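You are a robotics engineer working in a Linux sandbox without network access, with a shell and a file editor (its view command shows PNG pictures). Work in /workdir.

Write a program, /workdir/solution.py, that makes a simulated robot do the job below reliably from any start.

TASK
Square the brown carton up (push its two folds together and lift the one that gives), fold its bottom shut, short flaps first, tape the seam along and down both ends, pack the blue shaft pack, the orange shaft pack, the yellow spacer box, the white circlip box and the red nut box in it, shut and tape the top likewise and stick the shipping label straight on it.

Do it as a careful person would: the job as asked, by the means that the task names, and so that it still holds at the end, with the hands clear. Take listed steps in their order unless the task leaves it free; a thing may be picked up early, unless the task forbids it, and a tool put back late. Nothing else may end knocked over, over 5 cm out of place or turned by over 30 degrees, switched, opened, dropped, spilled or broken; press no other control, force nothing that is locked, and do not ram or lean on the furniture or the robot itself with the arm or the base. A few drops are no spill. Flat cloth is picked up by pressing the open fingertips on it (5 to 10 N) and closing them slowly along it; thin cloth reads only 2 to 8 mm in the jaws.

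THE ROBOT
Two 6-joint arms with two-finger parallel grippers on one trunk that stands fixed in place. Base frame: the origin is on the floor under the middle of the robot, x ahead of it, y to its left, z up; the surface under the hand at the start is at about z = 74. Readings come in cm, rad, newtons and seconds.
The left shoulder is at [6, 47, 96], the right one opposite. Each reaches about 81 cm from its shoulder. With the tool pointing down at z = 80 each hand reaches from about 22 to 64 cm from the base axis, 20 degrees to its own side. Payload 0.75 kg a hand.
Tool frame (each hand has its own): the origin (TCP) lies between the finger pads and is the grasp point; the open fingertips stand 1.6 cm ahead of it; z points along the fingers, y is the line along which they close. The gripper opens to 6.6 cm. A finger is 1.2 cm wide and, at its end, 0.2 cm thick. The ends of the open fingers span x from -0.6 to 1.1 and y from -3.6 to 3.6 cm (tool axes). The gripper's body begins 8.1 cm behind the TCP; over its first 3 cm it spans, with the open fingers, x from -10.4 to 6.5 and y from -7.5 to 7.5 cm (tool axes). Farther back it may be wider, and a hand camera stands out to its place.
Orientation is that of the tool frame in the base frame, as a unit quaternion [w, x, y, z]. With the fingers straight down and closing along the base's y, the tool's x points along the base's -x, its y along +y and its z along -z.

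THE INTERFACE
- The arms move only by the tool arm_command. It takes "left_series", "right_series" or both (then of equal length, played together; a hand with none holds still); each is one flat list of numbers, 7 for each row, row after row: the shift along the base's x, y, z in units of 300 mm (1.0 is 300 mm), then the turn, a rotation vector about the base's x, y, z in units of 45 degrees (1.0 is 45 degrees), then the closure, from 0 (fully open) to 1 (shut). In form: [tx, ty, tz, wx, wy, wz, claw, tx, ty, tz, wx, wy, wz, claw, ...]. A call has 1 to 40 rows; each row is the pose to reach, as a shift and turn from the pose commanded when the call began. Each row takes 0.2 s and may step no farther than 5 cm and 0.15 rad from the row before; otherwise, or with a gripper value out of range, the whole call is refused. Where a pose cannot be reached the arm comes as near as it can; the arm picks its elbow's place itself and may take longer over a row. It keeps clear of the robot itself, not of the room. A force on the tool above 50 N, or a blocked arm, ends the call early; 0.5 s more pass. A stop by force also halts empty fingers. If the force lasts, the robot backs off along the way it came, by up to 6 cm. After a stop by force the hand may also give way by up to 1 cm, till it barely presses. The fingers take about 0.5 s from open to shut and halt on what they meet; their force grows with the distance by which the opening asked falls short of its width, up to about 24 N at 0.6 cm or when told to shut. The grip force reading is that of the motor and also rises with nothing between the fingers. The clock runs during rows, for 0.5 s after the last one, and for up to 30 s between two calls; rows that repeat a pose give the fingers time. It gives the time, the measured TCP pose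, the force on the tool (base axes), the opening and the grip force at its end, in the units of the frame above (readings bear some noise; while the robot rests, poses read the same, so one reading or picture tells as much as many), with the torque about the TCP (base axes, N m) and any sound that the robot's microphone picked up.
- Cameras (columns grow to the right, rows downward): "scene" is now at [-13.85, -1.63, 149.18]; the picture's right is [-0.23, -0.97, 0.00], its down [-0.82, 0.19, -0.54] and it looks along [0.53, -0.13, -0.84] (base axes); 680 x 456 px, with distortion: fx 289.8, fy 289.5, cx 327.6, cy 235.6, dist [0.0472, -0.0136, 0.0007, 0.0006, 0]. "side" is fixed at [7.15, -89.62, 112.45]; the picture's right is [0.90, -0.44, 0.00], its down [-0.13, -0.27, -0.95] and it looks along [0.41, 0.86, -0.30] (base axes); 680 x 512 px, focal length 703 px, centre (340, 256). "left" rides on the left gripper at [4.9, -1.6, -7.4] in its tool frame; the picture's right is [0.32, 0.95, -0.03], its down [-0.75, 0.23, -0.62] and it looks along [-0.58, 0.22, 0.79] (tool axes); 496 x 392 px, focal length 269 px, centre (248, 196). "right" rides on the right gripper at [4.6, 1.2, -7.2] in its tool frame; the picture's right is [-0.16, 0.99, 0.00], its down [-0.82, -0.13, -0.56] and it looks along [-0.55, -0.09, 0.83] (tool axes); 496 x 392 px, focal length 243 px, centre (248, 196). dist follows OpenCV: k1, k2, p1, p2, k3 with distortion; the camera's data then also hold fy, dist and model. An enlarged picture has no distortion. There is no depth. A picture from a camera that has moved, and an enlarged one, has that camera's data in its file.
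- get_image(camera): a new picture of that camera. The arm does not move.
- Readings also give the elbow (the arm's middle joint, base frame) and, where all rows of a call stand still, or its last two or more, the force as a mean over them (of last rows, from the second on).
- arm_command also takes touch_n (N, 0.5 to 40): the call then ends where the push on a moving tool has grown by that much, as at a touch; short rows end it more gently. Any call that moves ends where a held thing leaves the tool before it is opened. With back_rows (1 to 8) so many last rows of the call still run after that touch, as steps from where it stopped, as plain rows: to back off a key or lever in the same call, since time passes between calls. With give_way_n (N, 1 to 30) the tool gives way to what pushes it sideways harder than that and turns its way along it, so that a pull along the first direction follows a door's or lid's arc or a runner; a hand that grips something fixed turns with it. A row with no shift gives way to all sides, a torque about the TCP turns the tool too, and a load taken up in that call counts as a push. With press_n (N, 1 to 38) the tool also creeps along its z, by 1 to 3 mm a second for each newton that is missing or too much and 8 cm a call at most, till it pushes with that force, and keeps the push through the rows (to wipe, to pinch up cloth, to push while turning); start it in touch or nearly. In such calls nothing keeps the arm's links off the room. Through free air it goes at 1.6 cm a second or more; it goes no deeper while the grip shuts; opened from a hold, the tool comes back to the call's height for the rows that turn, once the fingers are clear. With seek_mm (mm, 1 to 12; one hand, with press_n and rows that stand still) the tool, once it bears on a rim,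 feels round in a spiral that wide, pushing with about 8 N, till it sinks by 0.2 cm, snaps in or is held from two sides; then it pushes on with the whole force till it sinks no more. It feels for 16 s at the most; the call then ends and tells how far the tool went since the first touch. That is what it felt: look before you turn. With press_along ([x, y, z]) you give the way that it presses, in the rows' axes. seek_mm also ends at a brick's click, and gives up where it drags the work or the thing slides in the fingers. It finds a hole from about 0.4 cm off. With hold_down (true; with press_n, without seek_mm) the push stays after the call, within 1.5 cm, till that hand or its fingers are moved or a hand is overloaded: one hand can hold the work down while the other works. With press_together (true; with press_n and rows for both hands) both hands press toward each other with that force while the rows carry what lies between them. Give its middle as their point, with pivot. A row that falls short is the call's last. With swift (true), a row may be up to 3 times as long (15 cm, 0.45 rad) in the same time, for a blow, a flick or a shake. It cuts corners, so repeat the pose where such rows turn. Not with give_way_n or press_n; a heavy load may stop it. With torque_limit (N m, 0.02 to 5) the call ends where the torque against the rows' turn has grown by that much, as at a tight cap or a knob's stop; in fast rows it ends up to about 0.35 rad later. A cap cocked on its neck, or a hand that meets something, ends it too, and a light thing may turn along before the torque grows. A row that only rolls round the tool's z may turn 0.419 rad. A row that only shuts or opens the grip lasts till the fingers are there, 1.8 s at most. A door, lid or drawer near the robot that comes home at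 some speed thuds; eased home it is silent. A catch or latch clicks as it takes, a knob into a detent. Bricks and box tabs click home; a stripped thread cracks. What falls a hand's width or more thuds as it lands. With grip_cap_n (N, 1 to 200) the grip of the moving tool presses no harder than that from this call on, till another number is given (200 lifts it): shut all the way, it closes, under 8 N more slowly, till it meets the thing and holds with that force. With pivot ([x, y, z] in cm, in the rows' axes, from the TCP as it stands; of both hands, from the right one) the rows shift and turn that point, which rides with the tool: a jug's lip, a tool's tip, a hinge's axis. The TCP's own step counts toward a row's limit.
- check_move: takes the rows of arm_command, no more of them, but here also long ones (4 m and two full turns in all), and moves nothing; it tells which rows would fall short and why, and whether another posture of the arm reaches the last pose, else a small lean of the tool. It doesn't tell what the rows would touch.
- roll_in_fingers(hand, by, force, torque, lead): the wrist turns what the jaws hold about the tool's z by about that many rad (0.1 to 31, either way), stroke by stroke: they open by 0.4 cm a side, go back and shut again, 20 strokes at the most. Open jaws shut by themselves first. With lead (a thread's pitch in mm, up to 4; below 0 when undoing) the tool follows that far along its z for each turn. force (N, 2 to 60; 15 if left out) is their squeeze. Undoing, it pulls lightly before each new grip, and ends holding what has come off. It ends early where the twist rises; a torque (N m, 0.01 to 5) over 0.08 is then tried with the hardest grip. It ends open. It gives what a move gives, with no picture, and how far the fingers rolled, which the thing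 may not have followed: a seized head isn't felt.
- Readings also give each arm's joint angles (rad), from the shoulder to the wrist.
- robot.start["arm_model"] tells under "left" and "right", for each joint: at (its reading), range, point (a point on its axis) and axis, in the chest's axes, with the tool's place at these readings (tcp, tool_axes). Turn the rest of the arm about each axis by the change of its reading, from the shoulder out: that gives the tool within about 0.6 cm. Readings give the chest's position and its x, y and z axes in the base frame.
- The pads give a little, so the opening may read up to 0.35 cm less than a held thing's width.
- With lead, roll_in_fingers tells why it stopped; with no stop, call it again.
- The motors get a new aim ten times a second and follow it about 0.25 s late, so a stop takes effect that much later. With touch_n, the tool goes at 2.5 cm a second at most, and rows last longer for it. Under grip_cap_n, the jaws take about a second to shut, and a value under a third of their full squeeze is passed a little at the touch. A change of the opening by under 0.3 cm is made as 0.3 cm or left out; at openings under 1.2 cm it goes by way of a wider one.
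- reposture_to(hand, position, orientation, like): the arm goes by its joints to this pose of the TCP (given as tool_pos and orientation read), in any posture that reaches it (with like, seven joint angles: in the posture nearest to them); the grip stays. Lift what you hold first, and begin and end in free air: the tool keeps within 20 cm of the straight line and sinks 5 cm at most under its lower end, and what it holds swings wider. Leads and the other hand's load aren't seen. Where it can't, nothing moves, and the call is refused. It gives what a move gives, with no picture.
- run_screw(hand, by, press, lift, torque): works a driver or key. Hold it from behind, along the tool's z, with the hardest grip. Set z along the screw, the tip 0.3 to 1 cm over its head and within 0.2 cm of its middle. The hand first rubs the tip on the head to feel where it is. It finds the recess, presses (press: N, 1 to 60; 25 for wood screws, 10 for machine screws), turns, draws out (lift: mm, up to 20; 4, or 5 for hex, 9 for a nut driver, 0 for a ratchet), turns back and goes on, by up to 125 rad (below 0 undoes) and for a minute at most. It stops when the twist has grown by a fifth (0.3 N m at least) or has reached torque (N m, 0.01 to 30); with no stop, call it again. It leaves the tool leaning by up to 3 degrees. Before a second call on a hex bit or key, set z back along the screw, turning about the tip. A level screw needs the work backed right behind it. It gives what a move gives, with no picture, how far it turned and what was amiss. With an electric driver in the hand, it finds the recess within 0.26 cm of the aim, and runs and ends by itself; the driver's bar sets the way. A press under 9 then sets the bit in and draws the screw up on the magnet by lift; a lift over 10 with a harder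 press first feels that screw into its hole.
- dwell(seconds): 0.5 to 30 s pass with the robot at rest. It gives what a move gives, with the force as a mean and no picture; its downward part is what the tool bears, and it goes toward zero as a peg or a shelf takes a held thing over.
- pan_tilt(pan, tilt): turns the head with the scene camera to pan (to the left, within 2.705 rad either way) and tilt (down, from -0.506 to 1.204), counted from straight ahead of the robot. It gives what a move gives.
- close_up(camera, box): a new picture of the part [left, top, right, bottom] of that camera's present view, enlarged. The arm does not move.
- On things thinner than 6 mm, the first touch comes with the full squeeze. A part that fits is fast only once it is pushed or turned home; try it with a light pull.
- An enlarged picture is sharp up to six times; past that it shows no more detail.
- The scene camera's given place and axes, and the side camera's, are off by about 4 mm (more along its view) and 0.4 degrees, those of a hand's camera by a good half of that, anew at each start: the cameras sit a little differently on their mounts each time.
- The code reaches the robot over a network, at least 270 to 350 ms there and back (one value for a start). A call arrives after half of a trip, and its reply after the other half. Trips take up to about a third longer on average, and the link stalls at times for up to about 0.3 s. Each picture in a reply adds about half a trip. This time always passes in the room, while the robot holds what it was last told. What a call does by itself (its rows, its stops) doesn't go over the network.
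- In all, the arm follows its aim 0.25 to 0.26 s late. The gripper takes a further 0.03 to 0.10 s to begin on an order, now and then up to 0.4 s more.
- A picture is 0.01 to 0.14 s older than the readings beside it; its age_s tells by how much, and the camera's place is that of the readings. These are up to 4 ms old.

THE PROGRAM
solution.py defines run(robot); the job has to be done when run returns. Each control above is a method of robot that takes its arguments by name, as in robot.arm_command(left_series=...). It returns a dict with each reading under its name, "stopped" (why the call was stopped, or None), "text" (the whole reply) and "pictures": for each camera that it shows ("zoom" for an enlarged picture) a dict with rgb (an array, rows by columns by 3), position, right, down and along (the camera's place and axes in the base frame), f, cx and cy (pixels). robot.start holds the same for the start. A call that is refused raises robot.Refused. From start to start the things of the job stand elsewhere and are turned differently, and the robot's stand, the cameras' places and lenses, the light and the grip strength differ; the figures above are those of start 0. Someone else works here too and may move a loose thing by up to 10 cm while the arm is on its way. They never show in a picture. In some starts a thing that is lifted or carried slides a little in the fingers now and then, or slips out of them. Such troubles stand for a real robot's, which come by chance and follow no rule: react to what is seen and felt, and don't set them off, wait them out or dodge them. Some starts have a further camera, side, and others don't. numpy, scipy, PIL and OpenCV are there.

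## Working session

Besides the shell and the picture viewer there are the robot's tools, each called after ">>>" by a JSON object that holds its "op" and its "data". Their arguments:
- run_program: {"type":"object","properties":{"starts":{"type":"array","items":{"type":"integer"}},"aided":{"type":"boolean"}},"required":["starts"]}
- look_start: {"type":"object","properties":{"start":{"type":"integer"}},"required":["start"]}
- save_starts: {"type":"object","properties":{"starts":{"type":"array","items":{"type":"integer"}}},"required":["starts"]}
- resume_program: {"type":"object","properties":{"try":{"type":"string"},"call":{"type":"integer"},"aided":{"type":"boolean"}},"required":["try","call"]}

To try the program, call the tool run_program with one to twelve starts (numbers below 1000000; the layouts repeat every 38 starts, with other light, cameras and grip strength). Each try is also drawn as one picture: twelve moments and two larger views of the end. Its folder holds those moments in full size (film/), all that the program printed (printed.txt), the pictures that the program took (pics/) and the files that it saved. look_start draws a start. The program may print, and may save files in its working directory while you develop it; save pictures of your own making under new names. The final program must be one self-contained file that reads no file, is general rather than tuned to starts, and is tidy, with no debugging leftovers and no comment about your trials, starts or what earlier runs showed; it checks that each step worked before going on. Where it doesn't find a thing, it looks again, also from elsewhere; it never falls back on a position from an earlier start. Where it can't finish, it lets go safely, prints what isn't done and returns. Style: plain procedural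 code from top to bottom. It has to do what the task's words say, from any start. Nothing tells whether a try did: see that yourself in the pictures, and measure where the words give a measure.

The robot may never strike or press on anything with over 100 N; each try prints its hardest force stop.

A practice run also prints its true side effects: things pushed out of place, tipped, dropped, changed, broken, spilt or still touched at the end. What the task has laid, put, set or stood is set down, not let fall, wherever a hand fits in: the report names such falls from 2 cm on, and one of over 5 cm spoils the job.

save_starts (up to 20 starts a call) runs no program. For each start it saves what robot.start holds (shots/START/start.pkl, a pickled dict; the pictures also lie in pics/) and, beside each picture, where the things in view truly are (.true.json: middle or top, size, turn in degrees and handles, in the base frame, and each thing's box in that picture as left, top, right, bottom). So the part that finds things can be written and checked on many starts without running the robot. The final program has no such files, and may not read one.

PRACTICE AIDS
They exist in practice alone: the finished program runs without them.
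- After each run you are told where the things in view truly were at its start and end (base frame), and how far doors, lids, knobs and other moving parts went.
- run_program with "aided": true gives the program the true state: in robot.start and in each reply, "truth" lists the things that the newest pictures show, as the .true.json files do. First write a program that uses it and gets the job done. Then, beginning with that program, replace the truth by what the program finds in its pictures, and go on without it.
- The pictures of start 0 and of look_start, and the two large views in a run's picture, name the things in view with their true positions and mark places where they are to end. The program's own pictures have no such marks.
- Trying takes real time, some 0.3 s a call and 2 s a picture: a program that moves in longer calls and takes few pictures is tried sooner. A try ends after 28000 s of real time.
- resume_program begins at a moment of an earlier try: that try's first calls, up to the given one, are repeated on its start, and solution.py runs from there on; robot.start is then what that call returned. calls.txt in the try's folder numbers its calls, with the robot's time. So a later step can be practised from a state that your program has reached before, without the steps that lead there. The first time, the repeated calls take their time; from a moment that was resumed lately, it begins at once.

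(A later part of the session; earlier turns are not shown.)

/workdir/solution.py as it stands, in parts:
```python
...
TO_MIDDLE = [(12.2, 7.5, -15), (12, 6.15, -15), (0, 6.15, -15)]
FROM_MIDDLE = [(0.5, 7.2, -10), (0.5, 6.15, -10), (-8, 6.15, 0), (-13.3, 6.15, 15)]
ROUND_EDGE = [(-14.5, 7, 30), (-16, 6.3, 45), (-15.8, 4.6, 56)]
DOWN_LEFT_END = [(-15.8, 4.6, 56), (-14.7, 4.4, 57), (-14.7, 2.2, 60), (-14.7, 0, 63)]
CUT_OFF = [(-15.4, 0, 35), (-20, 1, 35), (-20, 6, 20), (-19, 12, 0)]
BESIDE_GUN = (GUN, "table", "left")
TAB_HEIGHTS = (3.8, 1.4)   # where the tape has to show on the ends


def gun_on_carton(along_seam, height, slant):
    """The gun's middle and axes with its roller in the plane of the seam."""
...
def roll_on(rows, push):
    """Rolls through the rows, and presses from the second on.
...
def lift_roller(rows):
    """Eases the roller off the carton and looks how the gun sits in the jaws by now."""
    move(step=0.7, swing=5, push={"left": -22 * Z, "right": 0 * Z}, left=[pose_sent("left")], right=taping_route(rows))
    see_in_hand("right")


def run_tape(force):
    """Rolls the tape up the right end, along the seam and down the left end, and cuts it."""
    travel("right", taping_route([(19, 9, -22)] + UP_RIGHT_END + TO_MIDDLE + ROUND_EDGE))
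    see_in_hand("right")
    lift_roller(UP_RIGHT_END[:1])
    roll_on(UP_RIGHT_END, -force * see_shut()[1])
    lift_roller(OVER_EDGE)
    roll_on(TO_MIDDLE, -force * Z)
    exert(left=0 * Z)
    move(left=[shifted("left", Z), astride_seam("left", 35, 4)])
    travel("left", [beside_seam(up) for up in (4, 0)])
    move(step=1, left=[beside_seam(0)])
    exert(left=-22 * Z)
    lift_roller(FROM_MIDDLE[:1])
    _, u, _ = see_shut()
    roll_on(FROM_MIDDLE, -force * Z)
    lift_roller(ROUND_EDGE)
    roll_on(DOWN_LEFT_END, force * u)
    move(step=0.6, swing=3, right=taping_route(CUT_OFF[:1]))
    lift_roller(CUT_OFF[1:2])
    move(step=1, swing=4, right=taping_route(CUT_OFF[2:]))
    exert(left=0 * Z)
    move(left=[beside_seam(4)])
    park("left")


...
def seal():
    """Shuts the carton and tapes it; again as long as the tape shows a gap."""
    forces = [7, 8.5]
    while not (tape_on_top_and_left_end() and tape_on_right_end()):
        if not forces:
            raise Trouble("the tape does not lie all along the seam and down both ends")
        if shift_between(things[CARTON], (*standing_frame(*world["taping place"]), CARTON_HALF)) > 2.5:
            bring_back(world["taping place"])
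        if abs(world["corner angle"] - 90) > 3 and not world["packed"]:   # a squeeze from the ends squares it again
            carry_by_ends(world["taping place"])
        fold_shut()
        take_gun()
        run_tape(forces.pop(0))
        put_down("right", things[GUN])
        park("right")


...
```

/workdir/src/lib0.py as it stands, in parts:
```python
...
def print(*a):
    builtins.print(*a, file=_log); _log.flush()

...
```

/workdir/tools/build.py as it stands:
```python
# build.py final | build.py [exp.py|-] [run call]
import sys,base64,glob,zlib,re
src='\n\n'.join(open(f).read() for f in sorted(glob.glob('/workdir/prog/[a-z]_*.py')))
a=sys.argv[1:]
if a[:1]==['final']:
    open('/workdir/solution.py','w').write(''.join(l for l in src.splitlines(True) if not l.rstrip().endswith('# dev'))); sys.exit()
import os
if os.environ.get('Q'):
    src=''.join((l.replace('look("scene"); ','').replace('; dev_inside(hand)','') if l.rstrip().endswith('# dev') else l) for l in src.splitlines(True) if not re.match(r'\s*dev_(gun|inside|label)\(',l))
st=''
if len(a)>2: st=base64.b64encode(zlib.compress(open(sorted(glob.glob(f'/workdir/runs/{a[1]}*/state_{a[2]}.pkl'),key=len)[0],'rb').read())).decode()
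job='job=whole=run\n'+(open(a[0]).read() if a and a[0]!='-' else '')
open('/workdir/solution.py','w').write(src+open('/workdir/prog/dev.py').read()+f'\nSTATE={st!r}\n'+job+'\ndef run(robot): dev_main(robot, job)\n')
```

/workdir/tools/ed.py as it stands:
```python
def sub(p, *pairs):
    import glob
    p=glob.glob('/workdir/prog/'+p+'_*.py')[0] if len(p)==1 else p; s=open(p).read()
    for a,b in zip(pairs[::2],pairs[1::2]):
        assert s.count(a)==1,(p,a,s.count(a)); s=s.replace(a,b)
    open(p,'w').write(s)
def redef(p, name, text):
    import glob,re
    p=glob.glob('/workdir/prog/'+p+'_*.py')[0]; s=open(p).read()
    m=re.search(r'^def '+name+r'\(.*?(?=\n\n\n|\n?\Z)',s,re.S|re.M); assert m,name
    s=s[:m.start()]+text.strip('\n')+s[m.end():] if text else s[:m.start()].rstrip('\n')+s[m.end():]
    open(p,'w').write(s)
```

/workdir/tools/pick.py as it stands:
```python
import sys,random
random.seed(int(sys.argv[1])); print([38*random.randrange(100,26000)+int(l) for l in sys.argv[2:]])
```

```bash
cd /workdir; grep -E "^[0-9]+ (on |rolled true|seen|in hand|tape|CRASH|!|grip)" runs/176*/log.txt | cut -c1-200
```

```text
156 grip red tape gun r p [ 43.12 -43.41  75.73] dp [0.15 0.01 0.05] dR [ 0.  -0.3 -0. ] F [-6.9 -0.4  6. ] w 2.36
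160 in hand red tape gun [ 0.06 -0.12 -0.2  -3.72  5.71 -3.24] 0.98 0.77 (off [0.15 0.13 0.03])
162 in hand red tape gun [-0.04  0.01 -0.08 -0.4  -0.38 -1.7 ] 0.96 0.69 (off [ 0.05  0.24 -0.04])
163 seen true [17.31 -0.14  1.26] model [17.42 -0.27  0.97] sent [17.34 -0.06  1.31] w 2.27 carton [-0.08 16.36 -0.03] 0 
166 ! (heard: rip)
167 on 0.79 true [14.79  1.62 -1.49] model [14.7  -0.11 -0.59] sent [15.5  -0.   -0.37] w 2.22 carton [-0.04 16.34 -0.03] 1 
169 on 0.03 true [14.83  1.56 -0.94] model [14.7  -0.11  0.08] sent [14.73 -0.    0.46] w 2.22 carton [-0.04 16.34 -0.03] 1 
171 on -0.04 true [14.92  1.84  1.1 ] model [14.7  -0.21  2.49] sent [14.66  0.    3.04] w 2.22 carton [-0.04 16.34 -0.03] 1 
173 rolled true [14.8   1.71  3.52] model [14.66 -0.25  4.91] sent [14.7 -0.   5.4] w 2.22 carton [-0.04 16.34 -0.03] 1 
175 in hand red tape gun [ 0.63  0.06 -0.05  2.37  7.89  5.57] 0.92 0.71 (off [ 0.32  0.11 -0.02])
176 seen true [13.37  2.36  6.51] model [13.71  2.44  6.03] sent [13.69  2.58  6.21] w 2.22 carton [-0.04 16.34 -0.03] 1 
178 ! (heard: snap, rip)
179 on 0.71 true [11.66 -0.51  6.07] model [10.95 -0.29  6.15] sent [10.93 -0.    6.86] w 2.22 carton [-0.04 16.34 -0.03] 2 snap
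181 on 0.45 true [11.88 -1.12  6.14] model [11.34 -0.28  6.15] sent [11.33 -0.    6.6 ] w 2.18 carton [-0.04 16.34 -0.03] 2 snap
183 on 0.07 true [12.41 -1.03  6.08] model [11.72 -0.07  6.15] sent [11.89  0.    6.22] w 2.18 carton [-0.04 16.34 -0.03] 2 snap
184 ! (heard: rip, rip, rip)
185 rolled true [ 1.04 -0.91  6.1 ] model [ 0.32 -0.25  6.13] sent [ 0.   -0.    6.15] w 2.18 carton [-0.04 16.34 -0.03] 5 snap
192 in hand red tape gun [-0.09 -0.01 -0.03  0.15 -3.45  1.78] 0.97 0.64 (off [ 0.15  0.   -0.02])
193 seen true [ 1.11 -1.06  7.28] model [ 1.03 -1.14  7.16] sent [ 1.05 -1.03  7.19] w 2.18 carton [-0.04 16.34 -0.03] 5 snap
197 on 0.18 true [0.68 0.06 6.09] model [ 0.35 -0.03  6.15] sent [ 0.26 -0.    6.33] w 2.18 carton [ 0.02 16.37 -0.03] 5 snap
198 ! (heard: rip, rip, rip, rip)
199 on 0.05 true [-7.36 -0.02  6.02] model [-7.7  -0.09  6.15] sent [-7.99 -0.    6.2 ] w 2.18 carton [ 0.02 16.37 -0.03] 9 snap
200 ! (heard: rip, rip)
201 rolled true [-12.48   0.19   6.  ] model [-12.86   0.17   6.03] sent [-13.3    0.     6.15] w 2.18 carton [ 0.02 16.37 -0.03] 11 snap
203 in hand red tape gun [ 0.39  0.03 -0.12  1.8   1.55 -0.18] 0.95 0.50 (off [ 0.38 -0.19 -0.03])
204 seen true [-15.43   0.3    4.71] model [-15.59   0.56   4.07] sent [-15.5    0.71   4.34] w 2.18 carton [ 0.02 16.37 -0.03] 11 snap
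207 on 0.69 true [-14.    -0.11   5.53] model [-14.7    0.19   4.1 ] sent [-15.4   0.    3.6] w 2.18 carton [ 0.02 16.37 -0.03] 11 snap
209 on 1.20 true [-12.86  -0.33   6.21] model [-14.7   -0.13   3.2 ] sent [-15.95  -0.     2.99] w 2.18 carton [ 0.02 16.37 -0.03] 11 snap
211 on 1.00 true [-12.02  -0.56   7.63] model [-14.7   -0.29   3.2 ] sent [-15.72  -0.     3.24] w 2.18 carton [ 0.02 16.37 -0.03] 11 snap
213 on 1.02 true [-11.48  -0.52   6.8 ] model [-14.7   -0.24   1.02] sent [-15.75  -0.     0.99] w 2.18 carton [ 0.02 16.37 -0.03] 11 snap
214 ! (heard: snap)
215 on 0.98 true [-10.92  -0.52   8.43] model [-14.7   -0.28   1.01] sent [-15.71  -0.     1.04] w 2.18 carton [ 0.02 16.37 -0.03] 11 snapsnap
217 on 0.89 true [-10.54  -0.33   9.36] model [-14.7   -0.39   1.04] sent [-15.61  -0.     1.21] w 2.18 carton [ 0.02 16.37 -0.03] 11 snapsnap
219 rolled true [-9.7  -0.36  8.63] model [-13.67  -0.26   0.05] sent [-14.7  -0.    0. ] w 2.18 carton [ 0.02 16.37 -0.03] 11 snapsnap
222 in hand red tape gun [-0.21  0.18 -0.87 -0.26 -0.98 18.18] 0.48 0.39 (off [ 1.35 -0.31 -0.77])
223 seen true [-13.64  -0.15   7.37] model [-20.12  -0.14   0.71] sent [-20.   0.   1.] w 2.18 carton [ 0.02 16.37 -0.03] 11 snapsnap
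239 tape [2.21 0.97 2.09 2.06 2.02 2.02 2.02 2.02 2.02 1.98 1.85]
```

```bash
cd /workdir; python3 tools/build.py final; cat > /tmp/m.py <<'EOF'
import glob,re,numpy as np
V=r'\[([^\]]*)\]'
rows=[]; right=[]
for f in sorted(glob.glob('runs/*/log.txt')):
    if int(f.split('/')[1][:3])<95: continue
    first=None; seen=None; top=None
    for l in open(f):
        m=re.match(r'\d+ (on \S+|seen|rolled) true '+V+' model '+V,l)
        if m:
            t,mo=(np.array(m.group(k).split(),float) for k in (2,3))
            if m.group(1)=='seen' and -17<mo[0]<-14: seen=t[2]-mo[2]; first=None
            elif m.group(1)[:2]=='on' and mo[0]<-14 and first is None and seen is not None: first=t[2]
            elif m.group(1)=='rolled' and mo[0]>14: top=t[2]
        m=re.match(r'\d+ tape '+V,l)
        if m:
            c=np.array(m.group(1).split(),float)
            if len(c)>4 and first is not None: rows.append((first,seen,c[0],f[5:-8])); first=seen=None
            if len(c)==2 and top is not None: right.append((top,c[0])); top=None
rows.sort(); print(len(rows),'left: true first contact, seen error, contrast'); print([(round(a,1),round(b,1),round(c,1)) for a,b,c,_ in np.array(rows,object).tolist() for a,b,c in [(float(a),float(b),float(c))]])
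right.sort(); print('right: highest, contrast',[(round(float(a),1),round(float(b),1)) for a,b in right][:25])
EOF
python3 /tmp/m.py
```

```text
195 left: true first contact, seen error, contrast
[(2.8, -0.5, 2.3), (2.9, -0.1, 2.7), (3.0, 0.2, 2.2), (3.0, -0.0, 2.2), (3.1, 0.1, 2.0), (3.1, 0.3, 2.5), (3.2, 0.1, 2.6), (3.2, 0.2, 2.4), (3.2, -0.5, 2.2), (3.4, -0.1, 2.2), (3.4, 0.3, 2.1), (3.4, 0.5, 2.0), (3.4, -0.2, 2.2), (3.5, -0.4, 1.3), (3.5, 0.2, 1.8), (3.5, 0.0, 2.2), (3.5, 0.3, 1.9), (3.5, 0.4, 2.3), (3.6, -0.1, 0.9), (3.6, -0.2, 2.1), (3.6, -0.1, 2.1), (3.6, 0.2, 2.4), (3.6, 0.0, 2.6), (3.6, 0.2, 1.3), (3.6, 0.2, 2.6), (3.6, 0.2, 2.0), (3.6, -0.1, 2.3), (3.7, -0.2, 2.2), (3.7, 0.2, 1.7), (3.7, 0.3, 2.3), (3.7, 0.0, 1.9), (3.7, 0.1, 2.1), (3.7, 0.1, 2.3), (3.7, -0.3, 2.3), (3.7, 0.0, 2.2), (3.7, 0.0, 2.5), (3.7, 0.1, 2.0), (3.7, 0.2, 2.0), (3.7, -0.2, 2.5), (3.7, -0.0, 0.9), (3.7, 0.1, 2.4), (3.7, 0.1, 2.1), (3.7, 0.1, 2.2), (3.8, 0.3, 1.3), (3.8, -0.2, 2.2), (3.8, 0.2, 2.1), (3.8, 0.4, 1.8), (3.8, 0.5, 2.5), (3.8, 0.1, 2.5), (3.8, 0.1, 2.3), (3.8, 0.2, 2.5), (3.8, 0.2, 1.3), (3.8, 0.2, 2.0), (3.8, 0.2, 1.3), (3.8, 0.0, 2.2), (3.8, 0.2, 2.1), (3.8, 0.0, 2.5), (3.8, 0.1, 2.1), (3.8, 0.2, 2.4), (3.8, 0.2, 2.0), (3.8, 0.3, 2.0), (3.9, -0.1, 2.2), (3.9, 0.1, 2.3), (3.9, -0.0, 2.3), (3.9, 0.1, 2.3), (3.9, 0.2, 2.4), (3.9, 0.2, 2.5), (3.9, 0.2, 2.1), (3.9, 0.3, 2.3), (3.9, 0.3, 2.0), (3.9, -0.1, 2.0), (3.9, 0.0, 2.0), (3.9, 0.2, 2.3), (3.9, 0.3, 2.5), (3.9, 0.0, 2.1), (3.9, 0.0, 2.2), (3.9, 0.2, 1.3), (3.9, 0.3, 1.3), (3.9, 0.6, 2.3), (3.9, 0.0, 2.2), (3.9, 0.4, 2.4), (3.9, 0.3, 2.5), (3.9, 0.1, 2.3), (3.9, 0.1, 2.5), (4.0, 0.2, 2.0), (4.0, 0.0, 2.3), (4.0, 0.0, 2.0), (4.0, 0.0, 1.9), (4.0, 0.1, 2.3), (4.0, -0.0, 2.3), (4.0, 0.1, 2.5), (4.0, 0.2, 2.3), (4.0, 0.2, 2.5), (4.0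, 0.3, 2.1), (4.0, 0.4, 2.7), (4.0, 0.3, 2.2), (4.0, 0.3, 2.7), (4.0, 0.3, 2.3), (4.0, 0.3, 1.8), (4.0, 0.3, 2.5), (4.0, 0.3, 2.3), (4.0, 0.4, 2.4), (4.0, 0.4, 2.4), (4.0, 0.3, 2.2), (4.0, 0.4, 2.6), (4.0, 0.4, 2.4), (4.0, -0.1, 2.5), (4.0, 0.3, 2.4), (4.0, 0.4, 1.7), (4.0, 0.2, 2.3), (4.0, 0.2, 2.6), (4.0, 0.3, 2.5), (4.0, 0.3, 2.5), (4.0, 0.3, 2.2), (4.0, 0.4, 2.2), (4.0, 0.1, 2.3), (4.0, 0.3, 1.3), (4.0, -0.1, 2.1), (4.0, 0.1, 2.0), (4.0, 0.2, 2.3), (4.1, 0.1, 2.3), (4.1, 0.4, 2.2), (4.1, 0.2, 2.3), (4.1, 0.3, 2.1), (4.1, -0.1, 2.3), (4.1, 0.1, 2.3), (4.1, 0.2, 2.2), (4.1, 0.2, 2.3), (4.1, 0.3, 2.2), (4.1, 0.4, 2.2), (4.1, 0.5, 2.2), (4.1, 0.2, 2.3), (4.1, 0.3, 2.5), (4.1, 0.4, 2.4), (4.1, 0.4, 2.5), (4.1, 0.4, 2.1), (4.1, -0.0, 2.3), (4.1, 0.1, 2.1), (4.1, 0.2, 2.4), (4.1, 0.2, 2.4), (4.1, 0.4, 2.3), (4.1, 0.5, 2.3), (4.1, 0.1, 2.1), (4.1, 0.2, 2.2), (4.1, 0.2, 2.6), (4.1, 0.3, 2.4), (4.1, 0.3, 2.7), (4.1, 0.4, 2.4), (4.1, -0.1, 2.3), (4.1, 0.1, 2.5), (4.1, 0.3, 2.4), (4.2, 0.5, 2.2), (4.2, 0.4, 2.1), (4.2, 0.0, 2.4), (4.2, 0.2, 2.4), (4.2, 0.2, 2.4), (4.2, 0.4, 2.3), (4.2, 0.5, 2.5), (4.2, 0.3, 2.3), (4.2, 0.3, 2.5), (4.2, 0.3, 2.4), (4.2, 0.4, 2.5), (4.2, 0.4, 2.3), (4.2, 0.3, 1.9), (4.2, 0.3, 2.2), (4.2, 0.4, 2.0), (4.3, 0.2, 2.3), (4.3, 0.5, 2.6), (4.3, 0.4, 2.3), (4.3, 0.3, 2.1), (4.3, 0.4, 2.5), (4.3, 0.5, 2.2), (4.3, 0.6, 2.4), (4.3, 0.5, 2.6), (4.3, 0.6, 2.2), (4.3, 0.6, 2.3), (4.3, 0.4, 2.5), (4.3, 0.5, 2.1), (4.3, 0.5, 1.9), (4.4, 0.5, 2.1), (4.4, 0.4, 2.2), (4.4, 0.4, 2.4), (4.4, 0.5, 2.0), (4.4, 0.4, 2.3), (4.4, 0.3, 2.0), (4.4, 0.6, 2.3), (4.5, 0.8, 2.4), (4.5, 0.3, 2.5), (4.5, 0.3, 2.0), (4.6, 0.5, 2.2), (4.6, 0.5, 1.9), (4.7, 0.5, 1.9), (5.4, 0.5, 1.0), (5.5, 0.7, 2.3), (5.5, 0.6, 2.2)]
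right: highest, contrast [(3.8, 2.0), (3.8, 2.6), (3.9, 2.1), (4.0, 2.2), (4.0, 2.7), (4.1, 2.4), (4.2, 2.1), (4.2, 2.5), (4.2, 2.5), (4.2, 1.8), (4.2, 2.0), (4.2, 2.3), (4.2, 1.9), (4.2, 2.1), (4.2, 2.2), (4.2, 2.2), (4.2, 2.2), (4.2, 2.5), (4.3, 2.1), (4.3, 2.0), (4.3, 2.2), (4.3, 2.3), (4.3, 2.5), (4.3, 2.1), (4.3, 2.5)]
```

```bash
cd /workdir && cat > /tmp/e.py <<'EOF'
exec(open('/workdir/tools/ed.py').read())
sub('j','ROUND_EDGE = [(-14.5, 7, 30), (-16, 6.3, 45), (-15.8, 4.6, 56)]','ROUND_EDGE = [(-14.5, 7, 30), (-16, 6.3, 45)]')
sub('j','DOWN_LEFT_END = [(-15.8, 4.6, 56), (-14.7, 4.4, 57), (-14.7, 2.2, 60), (-14.7, 0, 63)]','DOWN_LEFT_END = [(-14.7, 2.2, 60), (-14.7, 0, 63)]')
sub('j','''TAB_HEIGHTS = (3.8, 1.4)   # where the tape has to show on the ends
''','''TAB_HEIGHTS = (3.8, 1.4)   # where the tape has to show on the ends
# For a first pass and its repeats: the roller's push, and the height at which it meets the left end. From too high it rides over the edge.
TAPING_PASSES = ((7, 3.9), (8.5, 3.4), (8.5, 4.3))
''')
sub('j','''def run_tape(force):
    """Rolls the tape up the right end, along the seam and down the left end, and cuts it."""
''','''def run_tape(force, height):
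    """Rolls the tape up the right end, along the seam and, from this height on, down the left end, and cuts it."""
    onto_left_end = [(-15.8, height, 56), (-14.7, height, 57)]
''')
sub('j','UP_RIGHT_END + TO_MIDDLE + ROUND_EDGE))','UP_RIGHT_END + TO_MIDDLE + ROUND_EDGE + onto_left_end[:1]))')
sub('j','    lift_roller(ROUND_EDGE)\n    roll_on(DOWN_LEFT_END, force * u)','    lift_roller(ROUND_EDGE + onto_left_end[:1])\n    roll_on(onto_left_end + DOWN_LEFT_END, force * u)')
sub('j','    forces = [7, 8.5]\n','    passes = list(TAPING_PASSES)\n')
sub('j','        if not forces:','        if not passes:')
sub('j','run_tape(forces.pop(0))','run_tape(*passes.pop(0))')
EOF
python3 /tmp/e.py && python3 tools/build.py final && python3 tools/lint.py | grep -v "undefined top" && diff -r prog_174 prog -x __pycache__; python3 -c "import solution; print('imports ok')"; grep -c "# dev" solution.py; python3 tools/pick.py 780 37 28 34 0 17 19 21 22 23 30 33 16
```

```text
unused top ['run']
twice []
2855 lines; longest 157 over 140: 25
[]
triple blank 0
diff -r -x __pycache__ prog_174/j_tape.py prog/j_tape.py
8,9c8,9
< ROUND_EDGE = [(-14.5, 7, 30), (-16, 6.3, 45), (-15.8, 4.6, 56)]
< DOWN_LEFT_END = [(-15.8, 4.6, 56), (-14.7, 4.4, 57), (-14.7, 2.2, 60), (-14.7, 0, 63)]
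---
> ROUND_EDGE = [(-14.5, 7, 30), (-16, 6.3, 45)]
> DOWN_LEFT_END = [(-14.7, 2.2, 60), (-14.7, 0, 63)]
12a13,14
> # For a first pass and its repeats: the roller's push, and the height at which it meets the left end. From too high it rides over the edge.
> TAPING_PASSES = ((7, 3.9), (8.5, 3.4), (8.5, 4.3))
125,127c127,130
< def run_tape(force):
<     """Rolls the tape up the right end, along the seam and down the left end, and cuts it."""
<     travel("right", taping_route([(19, 9, -22)] + UP_RIGHT_END + TO_MIDDLE + ROUND_EDGE))
---
> def run_tape(force, height):
>     """Rolls the tape up the right end, along the seam and, from this height on, down the left end, and cuts it."""
>     onto_left_end = [(-15.8, height, 56), (-14.7, height, 57)]
>     travel("right", taping_route([(19, 9, -22)] + UP_RIGHT_END + TO_MIDDLE + ROUND_EDGE + onto_left_end[:1]))
142,143c145,146
<     lift_roller(ROUND_EDGE)
<     roll_on(DOWN_LEFT_END, force * u)
---
>     lift_roller(ROUND_EDGE + onto_left_end[:1])
>     roll_on(onto_left_end + DOWN_LEFT_END, force * u)
192c195
<     forces = [7, 8.5]
---
>     passes = list(TAPING_PASSES)
194c197
<         if not forces:
---
>         if not passes:
203c206
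<         run_tape(forces.pop(0))
---
>         run_tape(*passes.pop(0))
imports ok
0
[254941, 883262, 402910, 892050, 872155, 233111, 585183, 270734, 514695, 517552, 150133, 743828]
```

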